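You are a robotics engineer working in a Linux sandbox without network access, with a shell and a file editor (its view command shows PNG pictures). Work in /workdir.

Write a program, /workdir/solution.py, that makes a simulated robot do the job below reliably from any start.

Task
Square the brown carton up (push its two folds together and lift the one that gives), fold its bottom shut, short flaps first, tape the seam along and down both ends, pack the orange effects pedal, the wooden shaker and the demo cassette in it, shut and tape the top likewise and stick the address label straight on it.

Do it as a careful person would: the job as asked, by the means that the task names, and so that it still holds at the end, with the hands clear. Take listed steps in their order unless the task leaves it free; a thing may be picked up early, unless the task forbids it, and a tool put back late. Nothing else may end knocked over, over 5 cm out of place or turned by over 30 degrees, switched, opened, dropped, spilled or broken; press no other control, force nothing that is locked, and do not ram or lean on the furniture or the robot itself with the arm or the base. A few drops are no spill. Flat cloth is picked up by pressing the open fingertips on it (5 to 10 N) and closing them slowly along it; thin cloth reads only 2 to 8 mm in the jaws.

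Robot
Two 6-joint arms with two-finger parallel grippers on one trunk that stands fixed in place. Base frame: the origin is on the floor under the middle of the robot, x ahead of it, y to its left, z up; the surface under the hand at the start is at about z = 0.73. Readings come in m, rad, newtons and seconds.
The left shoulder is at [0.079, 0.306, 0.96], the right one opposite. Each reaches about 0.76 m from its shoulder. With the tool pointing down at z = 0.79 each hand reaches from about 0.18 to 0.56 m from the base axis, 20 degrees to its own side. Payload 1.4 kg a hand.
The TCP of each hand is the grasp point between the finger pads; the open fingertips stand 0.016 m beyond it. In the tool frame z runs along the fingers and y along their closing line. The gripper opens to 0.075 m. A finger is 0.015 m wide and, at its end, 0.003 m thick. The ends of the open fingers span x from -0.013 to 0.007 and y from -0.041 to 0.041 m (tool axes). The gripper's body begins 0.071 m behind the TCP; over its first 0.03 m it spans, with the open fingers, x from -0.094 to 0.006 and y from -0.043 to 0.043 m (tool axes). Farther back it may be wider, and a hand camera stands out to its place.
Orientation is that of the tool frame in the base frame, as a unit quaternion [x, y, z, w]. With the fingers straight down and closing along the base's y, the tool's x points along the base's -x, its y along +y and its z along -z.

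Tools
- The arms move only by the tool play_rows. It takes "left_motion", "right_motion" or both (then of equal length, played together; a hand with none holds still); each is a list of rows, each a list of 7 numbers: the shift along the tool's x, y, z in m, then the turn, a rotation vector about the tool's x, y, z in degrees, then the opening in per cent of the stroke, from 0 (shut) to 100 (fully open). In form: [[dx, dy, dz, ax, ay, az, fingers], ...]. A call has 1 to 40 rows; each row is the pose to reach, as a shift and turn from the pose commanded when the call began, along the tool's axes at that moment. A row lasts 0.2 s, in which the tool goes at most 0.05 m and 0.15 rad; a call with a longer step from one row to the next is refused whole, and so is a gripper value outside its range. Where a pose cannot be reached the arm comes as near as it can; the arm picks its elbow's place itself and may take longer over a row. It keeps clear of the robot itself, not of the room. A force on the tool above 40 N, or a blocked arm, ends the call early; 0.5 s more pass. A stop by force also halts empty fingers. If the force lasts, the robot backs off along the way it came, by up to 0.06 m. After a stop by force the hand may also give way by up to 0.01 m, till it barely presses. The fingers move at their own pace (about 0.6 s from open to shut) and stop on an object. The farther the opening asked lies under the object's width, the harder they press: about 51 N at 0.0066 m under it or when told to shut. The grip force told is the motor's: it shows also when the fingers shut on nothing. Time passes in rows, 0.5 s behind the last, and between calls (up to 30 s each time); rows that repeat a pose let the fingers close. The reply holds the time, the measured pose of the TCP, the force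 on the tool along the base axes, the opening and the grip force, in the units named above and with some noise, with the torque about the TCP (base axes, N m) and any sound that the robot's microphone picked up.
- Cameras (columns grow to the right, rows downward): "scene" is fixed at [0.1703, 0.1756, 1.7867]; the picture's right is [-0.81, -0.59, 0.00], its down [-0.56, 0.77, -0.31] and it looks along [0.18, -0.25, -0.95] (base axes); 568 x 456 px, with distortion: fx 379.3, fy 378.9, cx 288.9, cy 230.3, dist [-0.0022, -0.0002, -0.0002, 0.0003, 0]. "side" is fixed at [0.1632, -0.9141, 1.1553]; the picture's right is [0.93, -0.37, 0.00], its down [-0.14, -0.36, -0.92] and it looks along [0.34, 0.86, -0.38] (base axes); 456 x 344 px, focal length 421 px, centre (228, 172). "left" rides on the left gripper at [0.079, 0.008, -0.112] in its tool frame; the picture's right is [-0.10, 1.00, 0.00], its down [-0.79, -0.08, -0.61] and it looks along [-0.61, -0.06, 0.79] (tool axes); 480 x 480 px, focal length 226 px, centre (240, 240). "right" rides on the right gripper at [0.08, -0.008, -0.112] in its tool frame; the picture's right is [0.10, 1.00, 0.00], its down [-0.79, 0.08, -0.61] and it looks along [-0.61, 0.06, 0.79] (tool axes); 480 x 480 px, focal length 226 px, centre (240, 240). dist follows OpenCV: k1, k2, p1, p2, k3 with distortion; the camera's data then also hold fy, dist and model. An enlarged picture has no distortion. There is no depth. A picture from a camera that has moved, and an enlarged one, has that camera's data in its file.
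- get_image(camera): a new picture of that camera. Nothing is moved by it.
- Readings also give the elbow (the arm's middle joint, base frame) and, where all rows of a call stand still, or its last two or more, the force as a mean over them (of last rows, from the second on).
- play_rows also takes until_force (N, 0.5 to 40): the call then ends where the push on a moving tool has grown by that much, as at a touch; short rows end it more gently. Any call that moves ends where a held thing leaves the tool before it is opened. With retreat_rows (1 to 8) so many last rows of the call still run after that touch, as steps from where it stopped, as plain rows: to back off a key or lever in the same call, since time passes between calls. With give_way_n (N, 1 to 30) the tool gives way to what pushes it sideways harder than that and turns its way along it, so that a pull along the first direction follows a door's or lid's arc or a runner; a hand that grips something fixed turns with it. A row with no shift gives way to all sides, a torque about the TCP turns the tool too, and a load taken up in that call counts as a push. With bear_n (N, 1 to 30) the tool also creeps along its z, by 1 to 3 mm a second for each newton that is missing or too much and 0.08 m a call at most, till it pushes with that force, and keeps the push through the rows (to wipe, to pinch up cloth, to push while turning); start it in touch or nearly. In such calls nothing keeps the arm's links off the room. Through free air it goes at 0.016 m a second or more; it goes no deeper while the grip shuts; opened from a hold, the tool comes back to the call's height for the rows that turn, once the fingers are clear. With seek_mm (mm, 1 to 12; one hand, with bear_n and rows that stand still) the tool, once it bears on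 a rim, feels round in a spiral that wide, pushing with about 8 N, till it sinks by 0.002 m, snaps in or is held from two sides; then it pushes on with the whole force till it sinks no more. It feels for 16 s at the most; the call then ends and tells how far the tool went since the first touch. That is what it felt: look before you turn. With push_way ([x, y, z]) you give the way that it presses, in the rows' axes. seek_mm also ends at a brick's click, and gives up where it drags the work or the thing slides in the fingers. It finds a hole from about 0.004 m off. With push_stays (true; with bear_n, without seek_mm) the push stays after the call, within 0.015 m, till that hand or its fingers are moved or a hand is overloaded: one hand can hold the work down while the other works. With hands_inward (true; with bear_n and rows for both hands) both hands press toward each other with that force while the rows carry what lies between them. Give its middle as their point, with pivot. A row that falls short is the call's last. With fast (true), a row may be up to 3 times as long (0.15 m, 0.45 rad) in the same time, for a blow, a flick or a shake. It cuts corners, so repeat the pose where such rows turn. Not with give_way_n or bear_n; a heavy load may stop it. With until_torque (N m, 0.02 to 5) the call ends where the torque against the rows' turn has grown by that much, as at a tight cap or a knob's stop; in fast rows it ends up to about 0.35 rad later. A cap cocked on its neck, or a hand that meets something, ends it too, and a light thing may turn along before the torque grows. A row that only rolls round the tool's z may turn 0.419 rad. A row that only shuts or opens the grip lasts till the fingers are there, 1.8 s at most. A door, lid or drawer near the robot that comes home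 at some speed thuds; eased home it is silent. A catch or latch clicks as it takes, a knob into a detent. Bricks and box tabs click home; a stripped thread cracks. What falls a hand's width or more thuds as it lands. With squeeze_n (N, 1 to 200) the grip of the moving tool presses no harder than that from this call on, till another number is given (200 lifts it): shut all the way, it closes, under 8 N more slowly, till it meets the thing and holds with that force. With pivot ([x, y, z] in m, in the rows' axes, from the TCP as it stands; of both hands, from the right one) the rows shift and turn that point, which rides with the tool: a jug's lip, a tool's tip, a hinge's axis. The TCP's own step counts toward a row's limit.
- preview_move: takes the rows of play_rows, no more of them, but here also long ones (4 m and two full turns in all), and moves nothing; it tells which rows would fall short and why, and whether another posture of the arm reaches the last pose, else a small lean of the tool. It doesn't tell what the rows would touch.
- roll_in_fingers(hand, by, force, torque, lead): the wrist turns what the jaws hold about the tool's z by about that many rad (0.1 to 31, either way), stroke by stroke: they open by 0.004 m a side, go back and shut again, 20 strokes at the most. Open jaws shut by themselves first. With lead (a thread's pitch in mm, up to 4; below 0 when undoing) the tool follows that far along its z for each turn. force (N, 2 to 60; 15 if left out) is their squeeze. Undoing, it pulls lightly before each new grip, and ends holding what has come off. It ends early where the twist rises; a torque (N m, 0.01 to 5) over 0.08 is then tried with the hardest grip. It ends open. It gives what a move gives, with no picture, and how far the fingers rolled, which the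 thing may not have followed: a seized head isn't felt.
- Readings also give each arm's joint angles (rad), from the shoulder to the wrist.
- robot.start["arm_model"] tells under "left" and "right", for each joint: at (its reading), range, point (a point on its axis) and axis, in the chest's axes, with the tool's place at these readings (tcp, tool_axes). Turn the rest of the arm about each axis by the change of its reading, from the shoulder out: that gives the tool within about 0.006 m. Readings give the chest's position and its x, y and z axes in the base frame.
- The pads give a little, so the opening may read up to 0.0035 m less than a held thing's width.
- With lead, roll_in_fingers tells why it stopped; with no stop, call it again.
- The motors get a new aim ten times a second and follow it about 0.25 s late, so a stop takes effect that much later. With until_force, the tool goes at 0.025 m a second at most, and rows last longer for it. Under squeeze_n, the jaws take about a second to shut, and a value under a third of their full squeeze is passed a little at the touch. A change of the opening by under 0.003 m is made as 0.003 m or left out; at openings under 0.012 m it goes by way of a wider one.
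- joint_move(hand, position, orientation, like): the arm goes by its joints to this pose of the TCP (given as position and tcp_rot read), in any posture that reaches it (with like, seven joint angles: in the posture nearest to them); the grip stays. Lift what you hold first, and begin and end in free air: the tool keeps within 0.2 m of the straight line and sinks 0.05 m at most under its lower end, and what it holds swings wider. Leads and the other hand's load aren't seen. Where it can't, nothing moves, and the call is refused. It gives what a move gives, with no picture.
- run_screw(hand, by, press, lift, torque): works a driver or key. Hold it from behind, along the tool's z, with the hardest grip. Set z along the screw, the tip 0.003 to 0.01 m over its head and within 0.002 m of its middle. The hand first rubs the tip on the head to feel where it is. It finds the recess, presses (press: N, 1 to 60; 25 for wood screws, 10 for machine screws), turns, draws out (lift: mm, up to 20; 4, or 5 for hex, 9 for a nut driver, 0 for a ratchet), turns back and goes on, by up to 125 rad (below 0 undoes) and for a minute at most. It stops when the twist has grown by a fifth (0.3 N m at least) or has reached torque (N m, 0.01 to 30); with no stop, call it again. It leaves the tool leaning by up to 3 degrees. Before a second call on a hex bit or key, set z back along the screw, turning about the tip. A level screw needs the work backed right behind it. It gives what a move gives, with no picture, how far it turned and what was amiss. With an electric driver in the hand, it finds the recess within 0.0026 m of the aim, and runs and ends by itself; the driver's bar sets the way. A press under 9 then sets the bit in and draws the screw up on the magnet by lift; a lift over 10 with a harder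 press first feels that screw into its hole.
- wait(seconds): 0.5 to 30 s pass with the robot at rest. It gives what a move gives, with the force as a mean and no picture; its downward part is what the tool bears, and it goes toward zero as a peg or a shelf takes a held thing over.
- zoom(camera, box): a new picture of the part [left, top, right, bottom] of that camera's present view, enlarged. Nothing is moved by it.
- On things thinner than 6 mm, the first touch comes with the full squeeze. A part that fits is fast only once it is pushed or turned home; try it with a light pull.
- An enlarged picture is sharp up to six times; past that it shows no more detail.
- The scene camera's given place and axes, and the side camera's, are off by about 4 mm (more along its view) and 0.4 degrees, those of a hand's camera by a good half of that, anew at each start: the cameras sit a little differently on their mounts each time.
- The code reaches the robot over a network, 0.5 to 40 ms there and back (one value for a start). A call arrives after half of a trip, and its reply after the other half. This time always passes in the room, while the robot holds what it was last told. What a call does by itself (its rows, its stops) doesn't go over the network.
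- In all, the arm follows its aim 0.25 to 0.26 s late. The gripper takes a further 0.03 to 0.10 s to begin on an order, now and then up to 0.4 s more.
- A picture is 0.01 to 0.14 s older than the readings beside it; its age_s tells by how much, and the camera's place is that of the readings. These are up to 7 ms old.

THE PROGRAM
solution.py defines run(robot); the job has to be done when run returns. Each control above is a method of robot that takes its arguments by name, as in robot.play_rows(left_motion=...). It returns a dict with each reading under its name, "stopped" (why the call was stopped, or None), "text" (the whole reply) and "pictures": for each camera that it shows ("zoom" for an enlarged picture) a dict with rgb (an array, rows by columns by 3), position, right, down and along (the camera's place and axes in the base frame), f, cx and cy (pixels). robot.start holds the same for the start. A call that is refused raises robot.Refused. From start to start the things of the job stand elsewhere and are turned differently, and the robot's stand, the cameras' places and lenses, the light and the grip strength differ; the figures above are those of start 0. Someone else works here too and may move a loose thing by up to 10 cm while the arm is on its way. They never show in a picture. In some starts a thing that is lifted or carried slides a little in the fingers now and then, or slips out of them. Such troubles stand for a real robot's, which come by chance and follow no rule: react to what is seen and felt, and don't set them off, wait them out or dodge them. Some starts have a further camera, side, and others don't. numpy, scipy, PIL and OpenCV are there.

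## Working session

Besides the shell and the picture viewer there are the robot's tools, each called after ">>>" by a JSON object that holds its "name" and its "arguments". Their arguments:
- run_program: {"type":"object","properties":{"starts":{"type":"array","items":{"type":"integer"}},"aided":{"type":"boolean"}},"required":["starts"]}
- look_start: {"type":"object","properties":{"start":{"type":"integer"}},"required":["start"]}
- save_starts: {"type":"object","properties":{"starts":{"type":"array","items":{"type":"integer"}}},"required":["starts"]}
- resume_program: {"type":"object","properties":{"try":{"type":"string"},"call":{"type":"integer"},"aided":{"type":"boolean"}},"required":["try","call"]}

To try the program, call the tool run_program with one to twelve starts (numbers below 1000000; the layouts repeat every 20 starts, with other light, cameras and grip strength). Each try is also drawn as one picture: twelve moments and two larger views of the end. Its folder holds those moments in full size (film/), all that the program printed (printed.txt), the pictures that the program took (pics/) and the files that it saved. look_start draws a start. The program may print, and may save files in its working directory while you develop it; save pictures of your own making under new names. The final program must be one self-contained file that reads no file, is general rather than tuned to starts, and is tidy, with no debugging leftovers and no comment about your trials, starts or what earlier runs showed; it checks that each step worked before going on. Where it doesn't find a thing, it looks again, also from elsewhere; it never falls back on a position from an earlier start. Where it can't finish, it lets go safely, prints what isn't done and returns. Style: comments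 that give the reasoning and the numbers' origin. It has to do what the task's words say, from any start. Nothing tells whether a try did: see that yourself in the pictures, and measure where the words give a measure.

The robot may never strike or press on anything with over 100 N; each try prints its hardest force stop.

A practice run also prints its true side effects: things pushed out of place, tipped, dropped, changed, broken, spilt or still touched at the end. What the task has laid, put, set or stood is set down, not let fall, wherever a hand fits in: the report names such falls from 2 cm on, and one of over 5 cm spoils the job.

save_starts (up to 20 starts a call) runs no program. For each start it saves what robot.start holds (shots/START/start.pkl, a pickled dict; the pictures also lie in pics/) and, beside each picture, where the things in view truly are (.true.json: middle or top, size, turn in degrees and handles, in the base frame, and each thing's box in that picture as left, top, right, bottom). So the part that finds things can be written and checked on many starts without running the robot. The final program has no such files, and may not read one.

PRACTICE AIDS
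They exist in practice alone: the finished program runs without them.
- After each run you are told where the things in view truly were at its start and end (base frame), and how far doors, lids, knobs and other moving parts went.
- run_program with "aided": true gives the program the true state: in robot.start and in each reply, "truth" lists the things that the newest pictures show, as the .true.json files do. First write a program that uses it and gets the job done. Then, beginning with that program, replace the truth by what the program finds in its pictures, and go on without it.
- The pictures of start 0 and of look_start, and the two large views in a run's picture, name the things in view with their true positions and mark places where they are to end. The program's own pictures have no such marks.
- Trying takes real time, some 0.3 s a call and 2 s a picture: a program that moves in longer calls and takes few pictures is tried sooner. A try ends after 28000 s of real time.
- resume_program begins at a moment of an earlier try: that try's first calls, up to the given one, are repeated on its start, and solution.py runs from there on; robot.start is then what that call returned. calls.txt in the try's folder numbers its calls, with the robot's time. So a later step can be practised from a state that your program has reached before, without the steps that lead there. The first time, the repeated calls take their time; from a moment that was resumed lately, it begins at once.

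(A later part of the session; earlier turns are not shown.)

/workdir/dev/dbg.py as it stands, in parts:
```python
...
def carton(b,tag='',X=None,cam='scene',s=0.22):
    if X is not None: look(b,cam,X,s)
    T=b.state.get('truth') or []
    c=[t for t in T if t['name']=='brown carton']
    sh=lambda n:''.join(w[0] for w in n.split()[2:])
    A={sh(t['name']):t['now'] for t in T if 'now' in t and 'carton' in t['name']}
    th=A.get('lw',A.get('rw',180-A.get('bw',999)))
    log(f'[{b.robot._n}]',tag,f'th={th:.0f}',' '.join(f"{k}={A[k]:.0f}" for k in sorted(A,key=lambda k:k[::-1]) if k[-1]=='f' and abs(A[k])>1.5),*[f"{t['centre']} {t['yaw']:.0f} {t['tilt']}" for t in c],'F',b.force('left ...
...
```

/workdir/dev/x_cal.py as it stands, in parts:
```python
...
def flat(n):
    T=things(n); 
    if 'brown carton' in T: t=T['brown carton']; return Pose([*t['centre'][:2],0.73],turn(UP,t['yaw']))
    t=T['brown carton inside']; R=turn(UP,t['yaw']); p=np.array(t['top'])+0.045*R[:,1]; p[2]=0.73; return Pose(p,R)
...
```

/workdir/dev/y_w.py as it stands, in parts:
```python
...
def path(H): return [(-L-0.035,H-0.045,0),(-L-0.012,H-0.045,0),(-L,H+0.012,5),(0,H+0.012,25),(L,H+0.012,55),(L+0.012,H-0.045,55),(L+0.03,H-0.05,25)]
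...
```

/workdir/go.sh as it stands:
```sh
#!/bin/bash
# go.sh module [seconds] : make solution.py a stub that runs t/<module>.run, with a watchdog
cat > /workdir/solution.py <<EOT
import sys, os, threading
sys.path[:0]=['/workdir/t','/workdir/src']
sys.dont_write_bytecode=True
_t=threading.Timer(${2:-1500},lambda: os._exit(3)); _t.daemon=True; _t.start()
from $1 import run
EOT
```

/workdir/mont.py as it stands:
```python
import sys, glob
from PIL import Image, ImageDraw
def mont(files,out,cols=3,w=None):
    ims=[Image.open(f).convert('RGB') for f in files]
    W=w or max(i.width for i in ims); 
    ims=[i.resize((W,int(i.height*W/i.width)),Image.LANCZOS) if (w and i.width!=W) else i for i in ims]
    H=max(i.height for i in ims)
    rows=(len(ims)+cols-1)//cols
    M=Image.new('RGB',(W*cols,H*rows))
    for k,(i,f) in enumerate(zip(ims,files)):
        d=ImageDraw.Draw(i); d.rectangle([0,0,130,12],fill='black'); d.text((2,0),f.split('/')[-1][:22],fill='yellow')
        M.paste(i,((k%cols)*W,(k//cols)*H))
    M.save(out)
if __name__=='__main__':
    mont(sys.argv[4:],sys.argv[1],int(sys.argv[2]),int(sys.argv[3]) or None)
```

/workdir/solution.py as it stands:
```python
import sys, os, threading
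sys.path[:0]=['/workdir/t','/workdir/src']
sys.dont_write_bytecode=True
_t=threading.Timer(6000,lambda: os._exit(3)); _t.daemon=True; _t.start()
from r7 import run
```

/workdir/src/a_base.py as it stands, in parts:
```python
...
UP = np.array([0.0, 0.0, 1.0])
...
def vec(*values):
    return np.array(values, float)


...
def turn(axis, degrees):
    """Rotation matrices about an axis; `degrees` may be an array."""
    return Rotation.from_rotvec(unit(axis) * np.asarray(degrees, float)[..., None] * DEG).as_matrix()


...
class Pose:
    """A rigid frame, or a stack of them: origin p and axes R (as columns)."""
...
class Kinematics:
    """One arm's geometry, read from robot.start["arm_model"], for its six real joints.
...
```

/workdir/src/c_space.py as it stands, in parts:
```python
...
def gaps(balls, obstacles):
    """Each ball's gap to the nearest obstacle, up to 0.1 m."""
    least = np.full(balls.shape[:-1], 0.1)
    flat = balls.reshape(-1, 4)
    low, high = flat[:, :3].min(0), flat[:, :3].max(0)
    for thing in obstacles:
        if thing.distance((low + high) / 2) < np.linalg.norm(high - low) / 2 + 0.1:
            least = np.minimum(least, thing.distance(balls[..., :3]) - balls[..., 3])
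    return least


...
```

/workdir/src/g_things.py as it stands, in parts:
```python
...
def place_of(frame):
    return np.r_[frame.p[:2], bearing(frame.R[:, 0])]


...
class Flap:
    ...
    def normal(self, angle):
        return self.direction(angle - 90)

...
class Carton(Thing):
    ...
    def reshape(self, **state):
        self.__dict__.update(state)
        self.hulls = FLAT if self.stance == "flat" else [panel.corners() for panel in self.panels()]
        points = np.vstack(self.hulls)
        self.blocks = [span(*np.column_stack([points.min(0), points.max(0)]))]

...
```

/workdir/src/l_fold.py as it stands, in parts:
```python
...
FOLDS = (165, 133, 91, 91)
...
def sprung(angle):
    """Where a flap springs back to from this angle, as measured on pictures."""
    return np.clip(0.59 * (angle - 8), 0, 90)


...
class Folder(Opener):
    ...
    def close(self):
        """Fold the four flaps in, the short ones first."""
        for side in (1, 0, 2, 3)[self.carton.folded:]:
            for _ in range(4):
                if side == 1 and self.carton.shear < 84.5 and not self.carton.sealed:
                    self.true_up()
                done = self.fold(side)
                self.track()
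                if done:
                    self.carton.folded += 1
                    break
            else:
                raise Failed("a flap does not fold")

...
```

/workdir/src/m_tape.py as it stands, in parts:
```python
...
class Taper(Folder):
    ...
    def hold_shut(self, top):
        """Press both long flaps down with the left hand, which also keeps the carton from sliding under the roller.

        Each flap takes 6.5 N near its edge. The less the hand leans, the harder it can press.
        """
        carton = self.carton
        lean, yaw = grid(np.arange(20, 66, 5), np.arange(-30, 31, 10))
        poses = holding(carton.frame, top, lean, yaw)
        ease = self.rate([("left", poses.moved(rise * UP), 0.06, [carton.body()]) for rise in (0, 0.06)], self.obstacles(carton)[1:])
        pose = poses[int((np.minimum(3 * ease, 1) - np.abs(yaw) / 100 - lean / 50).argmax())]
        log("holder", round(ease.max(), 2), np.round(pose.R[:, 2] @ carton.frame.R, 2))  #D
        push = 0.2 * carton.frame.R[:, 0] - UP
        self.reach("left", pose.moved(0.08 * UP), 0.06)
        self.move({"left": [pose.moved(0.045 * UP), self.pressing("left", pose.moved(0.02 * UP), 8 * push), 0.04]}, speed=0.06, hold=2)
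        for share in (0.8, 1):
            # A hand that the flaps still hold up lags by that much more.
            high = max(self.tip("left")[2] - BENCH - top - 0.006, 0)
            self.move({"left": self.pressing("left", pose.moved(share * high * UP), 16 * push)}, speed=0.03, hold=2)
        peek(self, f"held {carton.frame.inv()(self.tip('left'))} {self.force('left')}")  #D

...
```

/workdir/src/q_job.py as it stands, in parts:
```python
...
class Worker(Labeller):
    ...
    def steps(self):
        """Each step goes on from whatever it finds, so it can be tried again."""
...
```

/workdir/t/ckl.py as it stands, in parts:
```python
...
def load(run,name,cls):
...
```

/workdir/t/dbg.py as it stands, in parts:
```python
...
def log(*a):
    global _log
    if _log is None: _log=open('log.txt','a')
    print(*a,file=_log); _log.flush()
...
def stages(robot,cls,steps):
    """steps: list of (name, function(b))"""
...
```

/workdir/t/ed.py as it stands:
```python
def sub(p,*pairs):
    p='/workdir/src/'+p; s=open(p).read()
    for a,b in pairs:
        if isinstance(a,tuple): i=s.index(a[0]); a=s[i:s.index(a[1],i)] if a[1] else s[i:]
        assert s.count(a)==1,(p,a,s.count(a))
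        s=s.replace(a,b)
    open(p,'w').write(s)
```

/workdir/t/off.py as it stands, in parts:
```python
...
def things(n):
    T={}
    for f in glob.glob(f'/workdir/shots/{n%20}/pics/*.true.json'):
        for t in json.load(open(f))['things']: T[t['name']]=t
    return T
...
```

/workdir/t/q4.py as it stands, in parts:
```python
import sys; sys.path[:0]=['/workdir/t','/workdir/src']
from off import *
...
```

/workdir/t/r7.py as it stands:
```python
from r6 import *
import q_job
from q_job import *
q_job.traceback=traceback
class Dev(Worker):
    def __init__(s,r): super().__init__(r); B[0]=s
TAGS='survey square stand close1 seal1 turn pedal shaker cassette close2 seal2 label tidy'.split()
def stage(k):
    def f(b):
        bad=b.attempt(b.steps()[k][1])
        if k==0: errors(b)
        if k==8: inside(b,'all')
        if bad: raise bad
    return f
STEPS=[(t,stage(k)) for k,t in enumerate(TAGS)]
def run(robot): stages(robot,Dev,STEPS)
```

```bash
cd /workdir && cat src/b_body.py && cat t/off.py && sed -n 1,200p t/r6.py | head -60
```

```text
from a_base import *

# Each hand's camera in its tool frame, from the robot's description.
CAMERA = {hand: Pose((0.0795, 0.008 * side, -0.112), aim(vec(-0.61, -0.06 * side, 0.79), vec(-0.1 * side, 1, 0)))
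          for hand, side in zip(HANDS, (1, -1))}


class View:
    """A picture with its camera: maps between pixels and the base frame."""

    def __init__(self, data, correction=Pose()):
        self.rgb = np.ascontiguousarray(data["rgb"])
        self.size = vec(*self.rgb.shape[1::-1])
        self.given = Pose(data["position"], aim(data["along"], np.array(data["right"], float)))
        self.pose = correction * self.given
        self.f = vec(data["f"], data.get("fy", data["f"]))
        self.c = vec(data["cx"], data["cy"])
        self.dist = np.array(data.get("dist", np.zeros(5)), float)

    def pixel(self, points):
        d = (points - self.pose.p) @ self.pose.R
        xy = d[..., :2] / np.maximum(d[..., 2:], 1e-3)
        if self.dist.any():
            k1, k2, p1, p2, k3 = self.dist
            x, y = xy[..., 0], xy[..., 1]
            r2 = np.minimum(x * x + y * y, 1.5)
            radial = 1 + r2 * (k1 + r2 * (k2 + r2 * k3))
            xy = np.stack([x * radial + 2 * p1 * x * y + p2 * (r2 + 2 * x * x),
                           y * radial + p1 * (r2 + 2 * y * y) + 2 * p2 * x * y], -1)
        return xy * self.f + self.c - 0.5

    def ray(self, pixels):
        xy = (np.asarray(pixels, float) + 0.5 - self.c) / self.f
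        if self.dist.any():
            xy = cv2.undistortPoints(xy.reshape(-1, 1, 2), np.eye(3), self.dist).reshape(xy.shape)
        return np.concatenate([xy, np.ones_like(xy[..., :1])], -1) @ self.pose.R.T

    def hit(self, pixels, z):
        """Where the pixels' rays meet the level z."""
        d = self.ray(pixels)
        return self.pose.p + d * ((z - self.pose.p[2]) / d[..., 2:])


class Body:
    """The robot's controls in absolute, corrected poses. Keeps track of the commanded pose of each hand.

    `read` is each arm as its motors tell it, `arm` as it truly is; they are alike until the calibration.
    """

    def __init__(self, robot):
        self.robot = robot
        self.state = dict(robot.start)
        chest = Pose(self.state["chest position"], np.array(self.state["chest axes"]).T)
        self.read = {h: Kinematics(robot.start["arm_model"][h], chest) for h in HANDS}
        self.arm = dict(self.read)
        self.mounts = {camera: Pose() for camera in HANDS + ("scene",)}  # how each camera is off
        self.cmd = {h: self.pose(h) for h in HANDS}
        self.grip = {h: 0.075 for h in HANDS}

    def call(self, name, **arguments):
        reply = getattr(self.robot, name)(**arguments)
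        self.state.update(reply)
        return reply

    def joints(self, hand):
        return np.array(self.state[hand + "_joint angles"])[Kinematics.REAL]

    def correction(self, hand, q, mount=Pose()):
        """The motion from where the tool (or what is mounted on it) is read at these angles to where it is."""
        return self.arm[hand].chain(q)[0] * mount * self.read[hand].chain(q)[0].inv()

    def pose(self, hand):
        told = Pose(self.state[hand + "_position"], Rotation.from_quat(self.state[hand + "_tcp_rot"]).as_matrix())
        return self.correction(hand, self.joints(hand)) * told

    def force(self, hand):
        return np.array(self.state[hand + "_force"])

    def width(self, hand):
        return self.state[hand + "_grip_width"]

    def view(self, camera, data):
        mount = self.mounts[camera]
        return View(data, self.correction(camera, self.joints(camera), mount) if camera in HANDS else mount)

    def wait(self, seconds=0.5):
        self.call("wait", seconds=seconds)

    def move(self, paths, speed=0.15, spin=35.0, hold=0, **options):
        """Lead the hands through their lists of poses (m/s, degrees/s); both keep in step.

        A number in a list is a new opening in m. Returns why the move was stopped, or None.
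        """
        paths = {h: list(p) if isinstance(p, (list, tuple)) else [p] for h, p in paths.items()}
        now = {h: (self.cmd[h], self.grip[h]) for h in paths}
        rows = []
        for k in range(max(len(p) for p in paths.values())):
            goal, count = dict(now), 1
            for h, path in paths.items():
                if k < len(path) and isinstance(path[k], Pose):
                    goal[h] = (path[k], now[h][1])
                    far, angle = now[h][0].gap(path[k])
                    # A row lasts 0.2 s and may go 0.05 m and 0.15 rad, of which the correction may take a little.
                    count = max(count, int(np.ceil(max(far / min(0.2 * speed, 0.045),
                                                       angle / min(0.2 * spin * DEG, 0.135)) - 1e-6)))
                elif k < len(path):
                    goal[h] = (now[h][0], float(np.clip(path[k], 0, 0.075)))
            rows += [{h: (now[h][0].toward(goal[h][0], i / count), goal[h][1]) for h in paths}
                     for i in range(1, count + 1)]
            now = goal
        rows += [now] * hold
        for first in range(0, len(rows), 40):
            stopped = self.play(rows[first:first + 40], options)
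            if stopped:
                return stopped
        return None

    def glide(self, paths, **options):
        """A move that nothing should stop."""
        stopped = self.move(paths, **options)
        if stopped:
            raise (Slipped if "held thing" in stopped else Failed)(f"a move was stopped: {stopped}")

    def motions(self, rows):
        """Rows of {hand: (pose, opening)} as the robot takes them."""
        motions = {}
        for h in rows[0]:
            poses = Pose.stack([self.cmd[h]] + [row[h][0] for row in rows])
            told = self.correction(h, self.arm[h].solve(poses)[0]).inv() * poses
            steps = told[0].inv() * told[1:]
            openings = [row[h][1] / 0.00075 for row in rows]
            motions[h + "_motion"] = np.column_stack([steps.p, rotvec(steps.R) / DEG, np.clip(openings, 0, 100)]).tolist()
        return motions

    def allowed(self, paths):
        """Whether the robot would let the hands go through these equally long lists of poses."""
        rows = [{h: (pose, self.grip[h]) for h, pose in zip(paths, poses)} for poses in zip(*paths.values())]
        return "fall short" not in self.robot.preview_move(**self.motions(rows))["text"]

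    def play(self, rows, options):
        reply = self.call("play_rows", **self.motions(rows), **options)
        stopped = reply["stopped"]
        found = re.search(r"row (\d+)", stopped or "")
        k = min(int(found.group(1)), len(rows)) - 1 if found else len(rows) - 1
        for h in rows[0]:
            start, (end, self.grip[h]) = rows[k - 1][h][0] if k else self.cmd[h], rows[k][h]
            if stopped and "now the measured one" in reply["text"]:
                end = self.pose(h)
            elif stopped:
                # The command is left on the stopped row's line, as far along as the tool got.
                line = end.p - start.p
                share = (self.pose(h).p - start.p) @ line / max(line @ line, 1e-8)
                end = start.toward(end, float(np.clip(share, -3, 1)))
            self.cmd[h] = end
        return stopped
import sys, pickle, json, glob, time, os
sys.path.insert(0,'/workdir/src'); sys.dont_write_bytecode=True
from f_look import *
from PIL import Image
np.set_printoptions(precision=4,suppress=True,linewidth=200)
class Fake:
    def __init__(s,n): s.start=n if isinstance(n,dict) else pickle.load(open(f'/workdir/shots/{n}/start.pkl','rb'))
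def things(n):
    T={}
    for f in glob.glob(f'/workdir/shots/{n%20}/pics/*.true.json'):
        for t in json.load(open(f))['things']: T[t['name']]=t
    return T
def setq(b,qs,w=0.075):
    for h in HANDS:
        q=np.zeros(7); q[Kinematics.REAL]=qs[h]; b.state[h+'_joint angles']=q; P=b.read[h].chain(qs[h])[0]
        b.state[h+'_position']=P.p; b.state[h+'_tcp_rot']=Rotation.from_matrix(P.R).as_quat(); b.state[h+'_grip_width']=w
def drawn(view,hulls,im=None,col=(255,0,255)):
    im=view.rgb.copy() if im is None else im
    for h in hulls: cv2.polylines(im,[cv2.convexHull((view.pixel(h)*16).round().astype(np.int32))],True,col,1,cv2.LINE_AA,4)
    return im
def sheet(ims,cols,w,name='a'):
    ims=[cv2.resize(i,(w,int(w*i.shape[0]/i.shape[1])),interpolation=cv2.INTER_AREA) for i in ims]
    rows=[]
    for k in range(0,len(ims),cols):
        r=ims[k:k+cols]; H=max(i.shape[0] for i in r)
        rows.append(np.hstack([np.pad(i,((0,H-i.shape[0]),(0,0),(0,0))) for i in r]+[np.zeros((H,w,3),np.uint8)]*(cols-len(r))))
    Image.fromarray(np.vstack(rows)).save(f'/workdir/v/{name}.png')
from r2 import *
from o_pack import *
class Dev(Packer):
    def __init__(s,r): super().__init__(r); B[0]=s
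T1,T2=FIRST_TOP,SECOND_TOP
def square(b): b.reserve((T1,T2)); b.square(); errors(b)
def inside(b,tag):
    c=b.carton
    b.face('right',c.frame(0,-0.01,0.02),UP); p=b.look('right'); save('in_'+tag,p.view.rgb); keep('in_'+tag,(p,c.frame,b.state.get('truth')))
    log('inside',*[f"{t['name'][-6:]} {np.round(1000*c.frame.inv()(np.array(t['centre'])))} {round(wrap(t['yaw']-bearing(c.frame.R[:,0]),180))} {t['tilt']}" for t in b.state['truth'] if any(k in t['name'] for k in ('pedal','shaker','cassette'))])
def pk(name):
    def f(b): b.pack(b.things[name]); inside(b,name[:3]); b.track()
    return f
def turnover(b): b.turn_over(); b.reserve((T2,)); b.bring_to_work((T2,))
def close(T):
    def f(b): b.close(); b.bring_to_work((T,))
    return f
STEPS=[('survey',survey),('square',square),('stand',lambda b:b.stand((T1,T2))),('close1',close(T1)),('seal1',Dev.seal),('turn',turnover),
 ('pedal',pk('effects pedal')),('shaker',pk('shaker')),('cassette',pk('cassette')),('close2',close(T2)),('seal2',Dev.seal)]
def run(robot): stages(robot,Dev,STEPS)
```

```bash
cd /workdir && head -c 600 runs/093_start4/calls.txt; echo; grep -h "held \[" runs/093_*/log.txt | cut -c1-150; ls runs/093_start4 | head -20; nproc
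```

```text
1 1.8 s play_rows
2 3.8 s play_rows
3 4.9 s play_rows
4 4.9 s get_image
5 5.0 s get_image
6 5.0 s zoom
7 5.3 s zoom
8 12.7 s play_rows
9 13.7 s wait
10 13.7 s get_image
11 17.8 s play_rows
12 18.8 s wait
13 18.8 s get_image
14 24.4 s play_rows
15 25.4 s wait
16 25.4 s get_image
17 28.8 s play_rows
18 29.9 s wait
19 29.9 s get_image
20 34.2 s play_rows
21 35.2 s wait
22 35.3 s get_image
23 39.5 s play_rows
24 40.5 s wait
25 40.5 s get_image
26 45.3 s play_rows
27 53.8 s play_rows
28 54.8 s wait
29 54.8 s get_image
30 57.8 s play_rows
31 58.8 s wait
32 58.8 s get_image
33 62.6 s play_rows
34 63.
[198 t=333] peek short held [-1. -3.  1.] [-0.2014  0.2765 -0.9397] th=87 lbf=94 rbf=90 [0.364, -0.225, 0.856] -66 90
[278 t=482] peek held [-0.0307 -0.0016  0.1804] [-1.8  3.5 14.6] th=89 bbf=90 fbf=90 lbf=94 rbf=90 [0.331, -0.274, 0.856] -62 90
[212 t=356] peek short held [-0. -2.  0.] [ 0.0185  0.3415 -0.9397] th=87 lbf=93 rbf=92 [0.355, -0.174, 0.856] -56 90
[296 t=513] peek held [-0.0306 -0.0013  0.1782] [-1.8  2.  17.2] th=89 bbf=90 fbf=90 lbf=93 [0.392, -0.178, 0.856] -54 90
[195 t=330] peek short held [-1. -3.  1.] [ 0.1627  0.3008 -0.9397] th=88 lbf=98 rbf=92 [0.344, -0.21, 0.856] -62 90
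[273 t=476] peek held [-0.0273  0.0013  0.1795] [-1.7  1.8 15. ] th=89 bbf=90 fbf=90 lbf=98 rbf=90 [0.369, -0.238, 0.856] -54 90
[178 t=303] peek short held [-1. -1.  1.] [-0.2238  0.4471 -0.866 ] th=88 lbf=96 rbf=91 [0.363, -0.187, 0.856] -46 90
[258 t=451] peek held [-0.0403 -0.0072  0.1778] [-1.1  2.9 15.6] th=89 bbf=23 fbf=36 lbf=96 rbf=85 [0.407, -0.192, 0.856] -56 90
[193 t=332] peek short held [-2. -3.  0.] [-0.1782  0.2919 -0.9397] th=87 lbf=94 rbf=90 [0.331, -0.218, 0.856] -62 90
[262 t=453] peek held [-0.0285  0.0014  0.1784] [-0.7  2.1 17. ] th=89 bbf=90 fbf=90 lbf=94 [0.327, -0.223, 0.856] -62 90
[181 t=307] peek short held [-1. -2.  1.] [-0.1628  0.3008 -0.9397] th=87 lbf=94 rbf=88 [0.317, -0.252, 0.856] -58 90
[259 t=447] peek held [-0.0306 -0.0003  0.1791] [-2.   3.2 14. ] th=90 bbf=90 fbf=90 lbf=94 rbf=90 [0.328, -0.27, 0.856] -62 90
calls.txt
film
film.png
log.txt
marks.txt
peeks.txt
pics
pk084.png
pk091.png
pk098.png
pk124.png
pk178.png
pk258.png
pk263.png
pk269.png
pk277.png
pk323.png
printed.txt
solution.py
trk068.pkl
2
```

```bash
cd /workdir && cat t/ed.py && cat > /tmp/e1.py <<'EOF'
import sys; sys.path.insert(0,'/workdir/t')
from ed import sub
sub('c_space.py',("low, high = flat[:, :3].min(0), flat[:, :3].max(0)","low, high = flat[:, :3].min(0, initial=9), flat[:, :3].max(0, initial=-9)"))
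sub('l_fold.py',("""                if done:
                    self.carton.folded += 1""","""                if done and self.carton.flaps[side] > sprung(FOLDS[side]) - 9:
                    self.carton.folded += 1"""))
sub('m_tape.py',("""0.04]}, speed=0.06, hold=2)
""","""0.04]}, speed=0.06, hold=2)
        log("flaps hold it up", np.round(1000 * (self.tip("left")[2] - BENCH - top)), np.round(carton.flaps))  #D
"""))
EOF
python3 /tmp/e1.py; cat t/r2.py | head -80; grep -n "def park" -A32 src/f_look.py
```

```text
def sub(p,*pairs):
    p='/workdir/src/'+p; s=open(p).read()
    for a,b in pairs:
        if isinstance(a,tuple): i=s.index(a[0]); a=s[i:s.index(a[1],i)] if a[1] else s[i:]
        assert s.count(a)==1,(p,a,s.count(a))
        s=s.replace(a,b)
    open(p,'w').write(s)
from dbg import *
from k_open import *
import g_things
_tr=Carton.track
def tr(self,picture,ignore):
    if self is not B[0].carton: return _tr(self,picture,ignore)
    m=_tr(self,picture,ignore); b=B[0]
    log(now(b),'track',round(m,2),np.round(place_of(self.frame),3),round(self.shear),np.round(self.flaps),'| true',carton_truth(b),terr(b))
    k=f'trk{b.robot._n+OFF[0]:03d}'; keep(k,(picture.view,b.tints['scene'],picture.hidden,ignore,copy.copy(self),b.state.get('truth'))); save(k,drawn(picture.view,self.shape()))
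    return m
def terr(b):
    t=[t for t in b.state.get('truth') or [] if t['name']=='brown carton']
    if not t or b.carton.stance=='flat': return ''
    d=min((b.carton.parts([k])[0].frame.p-t[0]['centre'] for k in (2,3)),key=np.linalg.norm)
    return f"err {np.round(d*1000)} {wrap(bearing(b.carton.frame.R[:,0])-t[0]['yaw'],180):.1f}"
Carton.track=tr
B=[None]
class Dev(Opener):
    def __init__(s,r): super().__init__(r); B[0]=s
def survey(b): b.survey(); errors(b)
def stand(b):
    x=min(0.44,b.carton.frame.p[0]+0.03); b.stand_up(flat_pose(x,-0.2,-80))
def run(robot): stages(robot,Dev,[('survey',survey),('square',Opener.square),('stand',stand)])
75:    def park(self, hand, obstacles, points=None):
76-        """Draw a hand back beside its shoulder, where it hides the least of `points` from the scene camera."""
77-        arm, side = self.arm[hand], 1 if hand == "left" else -1
78-        poses = Pose.stack([by_tip(arm.base + r * heading(side * azimuth) + rise * UP,
79-                                   sin(lean) * heading(side * azimuth) - cos(lean) * UP, -heading(side * (azimuth + roll)))
80-                            for r, lean in ((0.17, 20), (0.22, 25), (0.27, 45), (0.33, 60)) for rise in (0.02, 0.07)
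81-                            for azimuth in (0, 20, 40, 60, 80) for roll in (-45, 0, 45)])
82-        q = arm.solve(poses)[0]
83-        score = np.minimum(self.ease(hand, poses, list(obstacles) + [self.other(hand)]), 0.8)
84-        score -= 0.03 * np.linalg.norm(q - self.joints(hand), axis=1)
85-        if points is not None:
86-            score += 10 * np.minimum(clearance(arm_balls(arm, q, self.carried(hand)), [self.sight_lines(points)]), 0.02)
87-        self.travel(hand, poses[int(score.argmax())], obstacles)
88-
89-    def clear_view(self, points, obstacles, hands=HANDS):
90-        """Park the hands that stand between the scene camera and these points."""
91-        for h in hands:
92-            if clearance(arm_balls(self.arm[h], self.joints(h), self.carried(h)), [self.sight_lines(points)]) < 0.01:
93-                self.park(h, obstacles, points)
94-
95-    def showing(self, hand, point, obstacles):
96-        """Poses that show a point to the hand's camera, and their ease."""
97-        axes = orientations(80)
98-        camera = Pose(R=axes) * CAMERA[hand]
99-        # The fingers cover the lower part of the picture, so the point goes a little above its middle.
100-        line = unit(camera.R[..., 2] - 0.3 * camera.R[..., 1])
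101-        poses = Pose(np.vstack([point - far * line - camera.p for far in (0.25, 0.33)]), np.vstack([axes, axes]))
102-        poses = poses[np.tile(camera.R[:, 2, 2], 2) < -0.5]
103-        return poses, self.ease(hand, poses, list(obstacles) + [self.other(hand)], (), 0.0)
104-
105-    def viewpoints(self, hand, point, obstacles, count):
106-        """Some of those poses, with the joints' angles as unlike as can be."""
107-        poses, ease = self.showing(hand, point, obstacles)
```

```bash
cd /workdir && cat src/p_label.py && grep -n "def pushing" -B1 -A22 src/a_base.py && tail -12 runs/093_start18/log.txt | cut -c1-160; grep -A3 "swing \[\|hangs\|peek down" runs/093_start9/log.txt | cut -c1-200 | head -20
```

```text
from o_pack import *

LABEL = vec(0.057, 0.038, 0.075)  # half its length and width, and its height on the feeder
LABEL_BITE = 0.014  # of the 23 mm that stand out
LABEL_PLACE = vec(0, -0.03, 0)  # on the carton's top: on the near flap, as the sheet shows it, 10 mm from the edge


def label_hold(tip, lean, camera):
    """The tool, pointing along the label's x, with one finger over its end and one under it."""
    return by_tip(tip, xyz(sin(lean), 0, -cos(lean)), xyz(0, camera, 0))


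class Labeller(Packer):
    """Sticks the label on."""

    def label(self):
        camera = self.take_label()
        self.track()
        frame = self.carton.frame * Pose(LABEL_PLACE + self.carton.top() * UP)
        self.lay_label(frame, camera)
        self.press_label(frame)
        self.track()
        if not self.labelled():
            raise Failed("the label is not straight on the carton")

    def take_label(self):
        """Pinch the end that stands out of the feeder with the left hand and draw the label off; returns the camera's side."""
        label = self.things["label"]
        lean, camera = grid(np.arange(50, 81, 5), (-1, 1))
        for _ in range(4):
            poses, back = label.frame * label_hold(vec(LABEL_BITE - LABEL[0], 0, LABEL[2]), lean, camera), -label.frame.R[:, 0]
            shifts = (0.05 * back, 0 * UP, 0.03 * back + 0.08 * UP)
            k = self.arrange([("left", poses.moved(shift), 0.036, self.carton.solid()) for shift in shifts], lean / 100)
            log("label", lean[k], camera[k])  #D
            self.reach("left", poses[k].moved(shifts[0]), 0.036)
            self.settle("left", poses[k].moved(shifts[0]))
            if not self.confirm("left", label):
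                continue
            self.settle("left", poses[k])
            self.move({"left": [0.0]}, hold=4, squeeze_n=200)
            self.move({"left": [poses[k].moved(0.01 * back + 0.03 * UP), poses[k].moved(shifts[2])]}, speed=0.04, hold=1)
            peek(self, "label up", label.middle() + 0.04 * UP, 0.1)  #D
            # Paper is too thin for the jaws to tell; the hand's camera sees it hang from them.
            picture = self.look("left")
            save("label_hangs", picture.view.rgb); keep("label_hangs", (picture, self.pose("left"), camera[k]))  #D
            self.load["left"] = span((-0.038, 0.038), (-0.02, 0.02), (TIP, TIP + 0.1)).balls(0.02)
            return camera[k]
        raise Failed("the label could not be taken")

    def lay_label(self, frame, camera):
        """Touch down with the far end, which hangs at 45 degrees, and lay the label back from there."""
        free = 0.98 * (2 * LABEL[0] - LABEL_BITE)  # it bends a little

        def holding_at(slope, rise=0.0):
            # Leaning more than this, the gripper's body would meet the carton.
            return frame * label_hold(xyz(LABEL[0] - 0.005 - free * cos(slope), 0, free * sin(slope) + rise), 58, camera)

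        self.travel("left", holding_at(45, 0.04), self.obstacles(), 0.15)
        self.settle("left", holding_at(45, 0.015))
        peek(self, "label over", frame.p, 0.12)  #D
        offset = self.cmd["left"].p - holding_at(45, 0.015).p
        self.move({"left": [holding_at(slope).moved(offset) for slope in (40, 30, 20, 10, 4)]}, speed=0.03, hold=1)
        self.load["left"] = np.zeros((0, 4))

    def press_label(self, frame):
        """Pin the label with the right hand while the left one, whose finger the glue holds, draws out; then press it all over."""
        poses = tipped(frame(0.015, 0, 0), orientations(40))
        apart = clearance(self.guard("right", poses), [Cloud("left arm", self.guard("left", self.cmd["left"]))])
        stations = [("right", poses.moved(frame.R @ shift), 0.0, []) for shift in ((0, 0, 0.05), (0.035, 0, 0), (-0.065, 0, 0))]
        pose = poses[int((self.judge(stations)[0] + np.minimum(apart / 0.02, 2) - poses.R[:, 2, 2]).argmax())]
        self.reach("right", pose.moved(0.05 * UP), 0.0)
        self.move({"right": [pose, self.pressing("right", pose, -6 * UP)]}, speed=0.06, hold=2)
        peek(self, f"label pinned {self.force('right')}", frame.p, 0.12)  #D
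        drawn = self.cmd["left"].moved(frame.R @ (-0.04, 0, 0.004))
        self.move({"left": [0.008] * 5 + [drawn, drawn.moved(frame.R @ (-0.03, 0, 0.05))]}, speed=0.04)
        self.lift_off("right")
        self.park("left", self.obstacles(), np.vstack(self.carton.shape()))
        # Rubbing would drag the light carton along, so it is dabbed.
        for x, y in zip(*grid(np.linspace(0.046, -0.046, 5), (-0.02, 0.02))):
            spot = pose.moved(frame.R @ (x - 0.015, y, 0))
            self.move({"right": [spot.moved(0.012 * UP), spot, self.pressing("right", spot, -7 * UP)]}, speed=0.08, hold=2)
            self.move({"right": spot.moved(0.012 * UP)}, speed=0.1)
        self.lift_off("right")

    def labelled(self):
        """Whether the scene camera sees the label wholly on the carton's top, and within 5 degrees of square to it."""
        carton = self.carton
        sheet = Thing("label", ("white",), [span((-LABEL[0], LABEL[0]), (-LABEL[1], LABEL[1]), carton.top() + vec(0, 0.001)).corners()], [])
        place, match = sheet.fit([self.look("scene", np.vstack(carton.shape()))], place_of(carton.frame * Pose(LABEL_PLACE)))
        on_top = carton.frame.inv() * flat_pose(*place)
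        log("labelled", round(match, 2), np.round(place_of(on_top) * (1000, 1000, 1), 1))  #D
        return match > 0.7 and abs(place_of(on_top)[2]) < 5 and (np.abs(on_top(sheet.hulls[0]))[:, :2] < vec(LONG, SHORT) + CARD).all()
206-
207:    def pushing(self, pose, *loads):
208-        """The command that leaves the soft joints at `pose` while they exert each (force, point) of `loads`."""
209-        q = self.solve(pose)[0]
210-        reached, points, axes = self.chain(q)
211-        torque = sum(dot(np.cross(axes, at[..., None, :] - points), force[..., None, :]) for force, at in loads)
212-        return self.chain(q + torque / self.STIFFNESS)[0] * reached.inv() * pose
213-
214-    def strength(self, pose):
215-        """How hard the fingers can press down at a pose."""
216-        return 10 * LAG / np.linalg.norm(self.pushing(pose, (-10 * UP, pose.p)).p - pose.p, axis=-1)
~~~~^^^^^^^^^^^^^^^^^^^^^^^
  File "/workdir/src/c_space.py", line 113, in clearance
    return gaps(balls, obstacles).min(-1)
           ~~~~^^^^^^^^^^^^^^^^^^
  File "/workdir/src/c_space.py", line 105, in gaps
    low, high = flat[:, :3].min(0), flat[:, :3].max(0)
                ~~~~~~~~~~~~~~~^^^
    return umr_minimum(a, axis, None, out, keepdims, initial, where)
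ValueError: zero-size array to reduction operation minimum which has no identity

[102 t=147] peek failed th=-819  [0.451, -0.067, 0.732] -86 0
swing [array([ 0.94,  0.  , -0.34]), array([-0.64,  0.48, -0.6 ])]
[322 t=579] peek swing [-109.  -26.   91.] [-6.  0.  1.] [109. -26.  88.] [ 6. -1. -1.] th=90 bbf=90 fbf=90 lbf=94 rbf=90 [0.331, -0.271, 0.856] -62 90
[324 t=584] peek hangs th=90 bbf=90 fbf=90 lbf=92 rbf=90 [0.413, -0.229, 0.892] -64 150
[326 t=589] peek down th=90 bbf=90 fbf=90 lbf=91 rbf=90 [0.428, -0.223, 0.885] -62 144
[330 t=601] track 0.7 [  0.352  -0.261 -61.631] 90 [0. 0. 0. 0.] | true th=90 fbf=90 rbf=90 [0.32, -0.277, 0.885] -60 180 err [ -36.  -20. -102.] -1.6
[333 t=604] track 0.78 [  0.352  -0.261 -61.631] 90 [0. 0. 0. 0.] | true th=90 fbf=90 rbf=90 [0.32, -0.277, 0.885] -60 180 err [ -36.  -20. -102.] -1.6
[334 t=604] track 0.94 [  0.314  -0.267 -59.986] 85 [0. 0. 0. 0.] | true th=90 fbf=90 rbf=90 [0.32, -0.277, 0.885] -60 180 err [ 1. -2. -1.] 0.0
```

```bash
cd /workdir && for d in runs/092_* runs/093_*; do echo $d; grep "swing \[\|hangs\|peek down" $d/log.txt | cut -c1-170 | sed 's/th=.*rbf=[0-9]*//' | head -4; done; python3 mont.py v/a.png 3 520 runs/093_start9/pk322.png runs/093_start9/pk324.png runs/093_start9/pk326.png
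```

```text
runs/092_start0
runs/092_start10
swing [array([ 0.94,  0.17, -0.3 ]), array([-0.64,  0.6 , -0.48])]
[328 t=579] peek swing [-106.  -27.  100.] [-6. -1.  1.] [110. -25.  89.] [ 5.  0. -0.]  [0.377, -0.242, 0.856] -58 90
[330 t=584] peek hangs  [0.455, -0.186, 0.888] -58 137
[332 t=588] peek down  [0.458, -0.191, 0.798] -52 95
runs/092_start3
runs/092_start5
runs/092_start7
runs/093_start0
swing [array([ 0.94,  0.  , -0.34]), array([-0.5 ,  0.71, -0.49])]
[341 t=616] peek swing [-106.  -26.   94.] [-6. -0. -0.] [110. -26.  88.] [ 6.  0. -1.]  [0.336, -0.278, 0.856] -60 90
[343 t=621] peek hangs  ltf=8 rtf=6 [0.401, -0.236, 0.782] -63 90
[345 t=626] peek down  ltf=37 [0.396, -0.231, 0.782] -61 90
runs/093_start15
swing [array([ 0.94,  0.  , -0.34]), array([-0.5 ,  0.6 , -0.63])]
[359 t=641] peek swing [-108.  -24.   93.] [-5. -1.  0.] [111. -25.  89.] [ 6. -1. -1.]  [0.398, -0.178, 0.858] -54 91
[361 t=646] peek hangs  ltf=10 rtf=8 [0.464, -0.125, 0.782] -58 90
[363 t=650] peek down  ltf=47 [0.459, -0.115, 0.782] -56 90
runs/093_start18
runs/093_start19
swing [array([ 0.94,  0.  , -0.34]), array([-0.5 ,  0.6 , -0.63])]
[337 t=608] peek swing [-108.  -25.   94.] [-6.  0. -0.] [114. -26.  89.] [ 6. -1. -0.]  [0.375, -0.239, 0.858] -55 91
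[339 t=613] peek hangs  [0.448, -0.187, 0.872] -55 131
[341 t=618] peek down  [0.442, -0.193, 0.782] -53 90
runs/093_start2
runs/093_start4
runs/093_start8
swing [array([ 0.94,  0.  , -0.34]), array([-0.64,  0.6 , -0.48])]
[324 t=585] peek swing [-109.  -23.   87.] [-7.  0. -0.] [110. -26.  88.] [ 6.  1. -1.]  [0.34, -0.234, 0.856] -61 90
[326 t=590] peek hangs  [0.418, -0.193, 0.896] -65 158
[328 t=595] peek down  [0.399, -0.203, 0.885] -62 180
runs/093_start9
swing [array([ 0.94,  0.  , -0.34]), array([-0.64,  0.48, -0.6 ])]
[322 t=579] peek swing [-109.  -26.   91.] [-6.  0.  1.] [109. -26.  88.] [ 6. -1. -1.]  [0.331, -0.271, 0.856] -62 90
[324 t=584] peek hangs  [0.413, -0.229, 0.892] -64 150
[326 t=589] peek down  [0.428, -0.223, 0.885] -62 144
```

View /workdir/v/a.png

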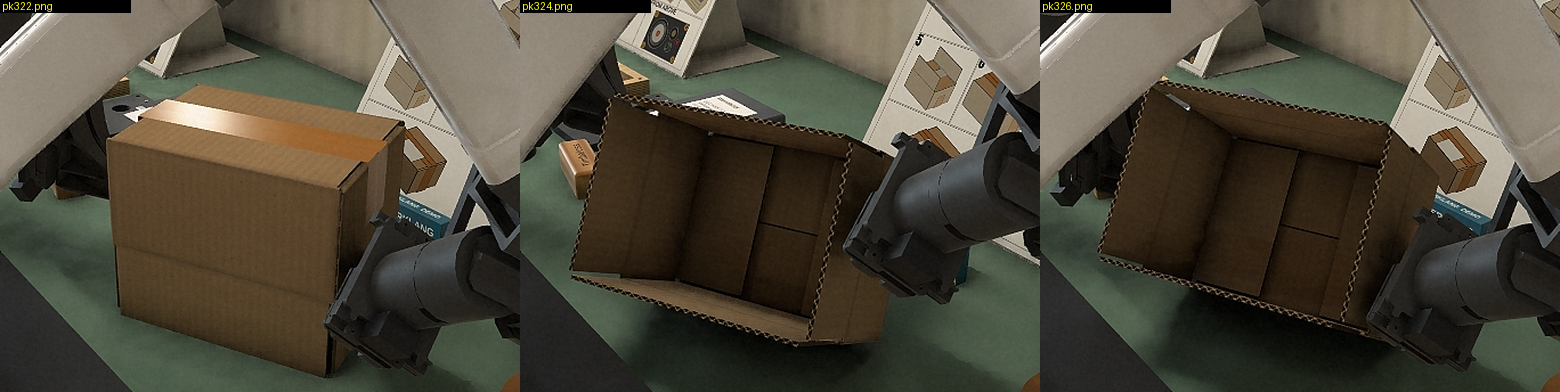

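```bash
cd /workdir && cat > t/dry.py <<'EOF'
"""Planning-only run: python3 dry.py layout[:seed] ...   (V=1 for the whole log)"""
import os
os.environ['OPENBLAS_NUM_THREADS']=os.environ['OMP_NUM_THREADS']='1'
from ckl import *
import traceback, copy
import q_job
from q_job import *
q_job.traceback=traceback
V=int(os.environ.get('V',0))
OUT=[]
def P(f): x=place_of(f); return f'({x[0]*1000:.0f},{x[1]*1000:.0f},{x[2]:.0f})'
def lg(*a):
    if V>1 or V and a[0] in('arrange','places','fold','spread','stand','anchor','holder','stow','label','swing'): print('    ',*a)
    if a[0]=='shift': OUT.append(f'{a[1][-6:]}:{a[2][0]}{a[3]}->({a[5][0]*1000:.0f},{a[5][1]*1000:.0f},{a[5][2]:.0f})')
    if a[0]=='drag': OUT.append(f'drag->({a[2][0]*1000:.0f},{a[2][1]*1000:.0f},{a[2][2]:.0f})')
    if a[0]=='arrange' and a[2]<0.2: OUT.append(f'[{sys._getframe(2).f_code.co_name} {a[2]}]')
    if a[0]=='anchor' and a[1][0]<0.1: OUT.append(f'[anchor {a[1][0]}]')
    if a[0]=='holder' and a[1]<0.2: OUT.append(f'[holder {a[1]}]')
    if a[0]=='stow' and a[4]<0.2: OUT.append(f'[stow {a[4]}]')
builtins.log=lg; builtins.carton_truth=lambda b:''
_push=Kinematics.pushing
class Dry(Worker):
    def move(s,paths,**o):
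        paths={h:[getattr(p,'true',p) for p in (v if isinstance(v,(list,tuple)) else [v])] for h,v in paths.items()}
        return super().move(paths,**o)
    def force(s,h): return vec(0,0,5)
    def land(s,h,p): s.move({h:p}); return 0.0
    def allowed(s,p): return True
    def taped(s): s.tape_look=vec(2,0); return True
    def seam_contrast(s): return np.zeros((5,2))
    def labelled(s): return True
    def look(s,*a): return types.SimpleNamespace(view=types.SimpleNamespace(rgb=0))
    def label_hangs(s,*a): return True
    def jog(s,mm,deg):
        c=s.carton; c.frame=c.frame*Pose(np.r_[s.noise.normal(size=2)*mm/1000*s.nz,0],turn(UP,s.noise.normal()*deg*s.nz))
    def spread(s,q): super().spread(q); s.jog(8,3)
    def stand_up(s,*a): super().stand_up(*a); s.jog(8,3)
    def fold(s,k): r=super().fold(k); s.jog(5,2); return r
    def tape(s): super().tape(); s.jog(8,3)
    def swing(s,p):
        super().swing(p); s.jog(8,2)
        if s.lie: s.carton.frame*=Pose((0,-0.11,0)); s.carton.reshape(stance='lying')
def pushing(self,pose,*loads):
    c=_push(self,pose,*loads); c.true=pose; return c
Kinematics.pushing=pushing
def state(n):
    d=[d for d in sorted(glob.glob('/workdir/runs/09[2-9]_*')+glob.glob('/workdir/runs/1*')) if int(d.split('start')[1].split('_')[0])%20==n and os.path.exists(d+'/marks.txt') and open(d+'/marks.txt').read().startswith('survey')]
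    return load(os.path.basename(d[0]),'survey',Dry) if d else None
TAGS='survey square stand close1 seal1 turn pedal shaker cassette close2 seal2 label tidy'.split()
def dry(n,seed=0,upto=None):
    b=state(n)
    if b is None: return
    b.noise=np.random.default_rng(seed); b.nz=seed>0; b.lie=seed%3==2; t=time.time(); OUT.clear(); ok=True
    if V: print({k:P(v.frame) for k,v in b.things.items()})
    for tag,(_,step) in list(zip(TAGS,b.steps()))[1:]:
        if tag==upto: return b
        m=len(OUT)
        if V: print('  ',tag)
        try: step()
        except Exception as e:
            OUT.append('FAILED '+' '.join(f.name for f in traceback.extract_tb(e.__traceback__)[-4:])+': '+str(e)); ok=False
            if V: traceback.print_exc()
        if tag in('stand','turn') or not ok: OUT.append('@'+P(b.carton.frame))
        if len(OUT)>m: OUT.insert(m,'|'+tag)
        if not ok: break
    print(f'{n}:{seed} {"ok" if ok else "BAD"} {time.time()-t:.0f}s',*OUT,flush=True)
    return b
def one(a): dry(*map(int,a.split(':')))
if __name__=='__main__':
    from multiprocessing import Pool
    with Pool(2) as p: p.map(one,sys.argv[1:],1)
EOF
grep -n "class Pose" -A16 src/a_base.py | head -24; cd t; time timeout 550 python3 dry.py 0 10
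```

```text
73:class Pose:
74-    """A rigid frame, or a stack of them: origin p and axes R (as columns)."""
75-
76-    def __init__(self, p=(0, 0, 0), R=None):
77-        p, R = np.array(p, float), np.eye(3) if R is None else np.array(R, float)
78-        self.p, self.R = p + 0 * R[..., 0], R + 0 * p[..., None]
79-
80-    @staticmethod
81-    def stack(poses):
82-        return Pose([pose.p for pose in poses], [pose.R for pose in poses])
83-
84-    def __getitem__(self, index):
85-        return Pose(self.p[index], self.R[index])
86-
87-    def __mul__(self, other):
88-        return Pose(self.p + (self.R @ other.p[..., None])[..., 0], self.R @ other.R)
89-
0:0 BAD 8s |square [spread -0.74] FAILED square spread spread arrange: there is no room for the hands @(434,-218,-70)
10:0 BAD 60s |stand @(440,-200,-58) |seal1 pe gun:r3.53->(540,-500,45) |turn drag->(460,-180,-50) @(460,-180,-50) |shaker shaker:l3.79->(440,100,45) |cassette ssette:r1.51->(380,60,-30) FAILED shift put travel travel: no free way for the right arm @(460,-180,-50)
real	1m0.339s
user	1m6.781s
sys	0m1.745s
```

```bash
cd /workdir/t && sed -i 's/os.path.basename(d\[0\])/os.path.basename(d[-1])/' dry.py && time timeout 570 python3 dry.py 0 2 3 4 5 7 8 9 15 18 19
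```

```text
2:0 BAD 20s |square  pedal:l3.77->(500,0,30) pe gun:r3.26->(260,-480,-90) |stand [stand_up -0.11] FAILED stand stand_up stand_up arrange: there is no room for the hands @(346,-143,-70)
3:0 BAD 29s |square  pedal:r4.12->(460,60,-15) pe gun:r4.01->(560,-580,30) shaker:r3.56->(340,40,60) |stand @(440,-200,-58) |seal1 FAILED hold_shut reach travel travel: the left arm does not reach its goal @(440,-200,-58)
   !! out of reach ['right'] -0.01
0:0 ok 51s |square pe gun:r2.55->(600,-560,15) |stand @(420,-220,-58) |seal1 pe gun:r3.23->(540,-500,45) |turn drag->(440,-220,-58) @(440,-220,-58) |cassette ssette:r1.58->(420,-480,75) |tidy pe gun:r2.85->(508,-523,7)
5:0 BAD 26s |stand @(440,-200,-58) |close1 [plan_fold 0.16] |seal1 pe gun:r3.48->(560,-460,45) FAILED hold_shut reach travel travel: the left arm does not reach its goal @(440,-200,-58)
   !! out of reach ['left'] -0.07
4:0 ok 56s |stand @(440,-180,-50) |close1 [plan_fold 0.16] drag->(440,-180,-54) |seal1 pe gun:r3.91->(460,-440,45) |turn drag->(440,-160,-58) @(440,-160,-58) |pedal  pedal:l3.41->(420,120,60) |shaker shaker:l3.47->(320,180,60) |cassette ssette:l1.04->(320,20,60) |tidy pe gun:r3.0->(440,-419,15)
   !! out of reach ['right'] -0.14
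7:0 ok 50s |square pe gun:r2.42->(560,-600,15) |stand @(420,-240,-58) |close1 [plan_fold 0.16] |seal1 pe gun:r3.42->(500,-540,45) |turn drag->(440,-220,-54) @(440,-220,-54) |cassette ssette:r1.32->(320,-360,-75) |tidy pe gun:r2.86->(423,-554,-5)
8:0 BAD 47s |square  pedal:l4.42->(280,100,90) |stand @(400,-200,-62) |seal1 pe gun:r3.8->(380,-480,30) |turn drag->(420,-200,-58) @(420,-200,-58) |shaker shaker:l2.62->(520,0,0) |cassette FAILED <lambda> pack fetch shift: the cassette can't be moved @(420,-200,-58)
9:0 BAD 48s |stand @(400,-240,-62) |seal1 pe gun:r3.97->(420,-580,30) |turn drag->(400,-220,-62) @(400,-220,-62) |pedal  pedal:r1.47->(280,60,-90) |cassette FAILED <lambda> pack fetch shift: the cassette can't be moved @(400,-220,-62)
18:0 BAD 9s |square  pedal:l3.86->(340,120,-75) FAILED spread arrange put_aside shift: the tape gun can't be moved @(453,-70,-86)
   !! out of reach ['right'] -0.12
15:0 BAD 51s |square  pedal:r2.79->(620,-280,0) pe gun:r2.91->(440,-500,-45) |stand @(420,-200,-58) |close1 [plan_fold 0.16] |seal1 pe gun:r3.49->(400,-480,30) |turn drag->(420,-200,-58) @(420,-200,-58) |pedal FAILED <lambda> pack fetch shift: the effects pedal can't be moved @(420,-200,-58)
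19:0 BAD 51s |square  pedal:l4.0->(300,80,-90) |stand @(440,-200,-54) |close1 [plan_fold 0.16] |seal1 pe gun:r3.96->(460,-460,45) |turn drag->(460,-180,-46) @(460,-180,-46) |shaker shaker:l3.6->(280,160,60) |cassette FAILED <lambda> pack fetch shift: the cassette can't be moved @(460,-180,-46)
real	3m57.101s
user	7m4.485s
sys	0m11.446s
```

```bash
cd /workdir && cat > t/r8.py <<'EOF'
from r7 import *
def run(robot): stages(robot,Dev,STEPS[:1])
EOF
./go.sh r8 2000
```

```text
(no output)
```

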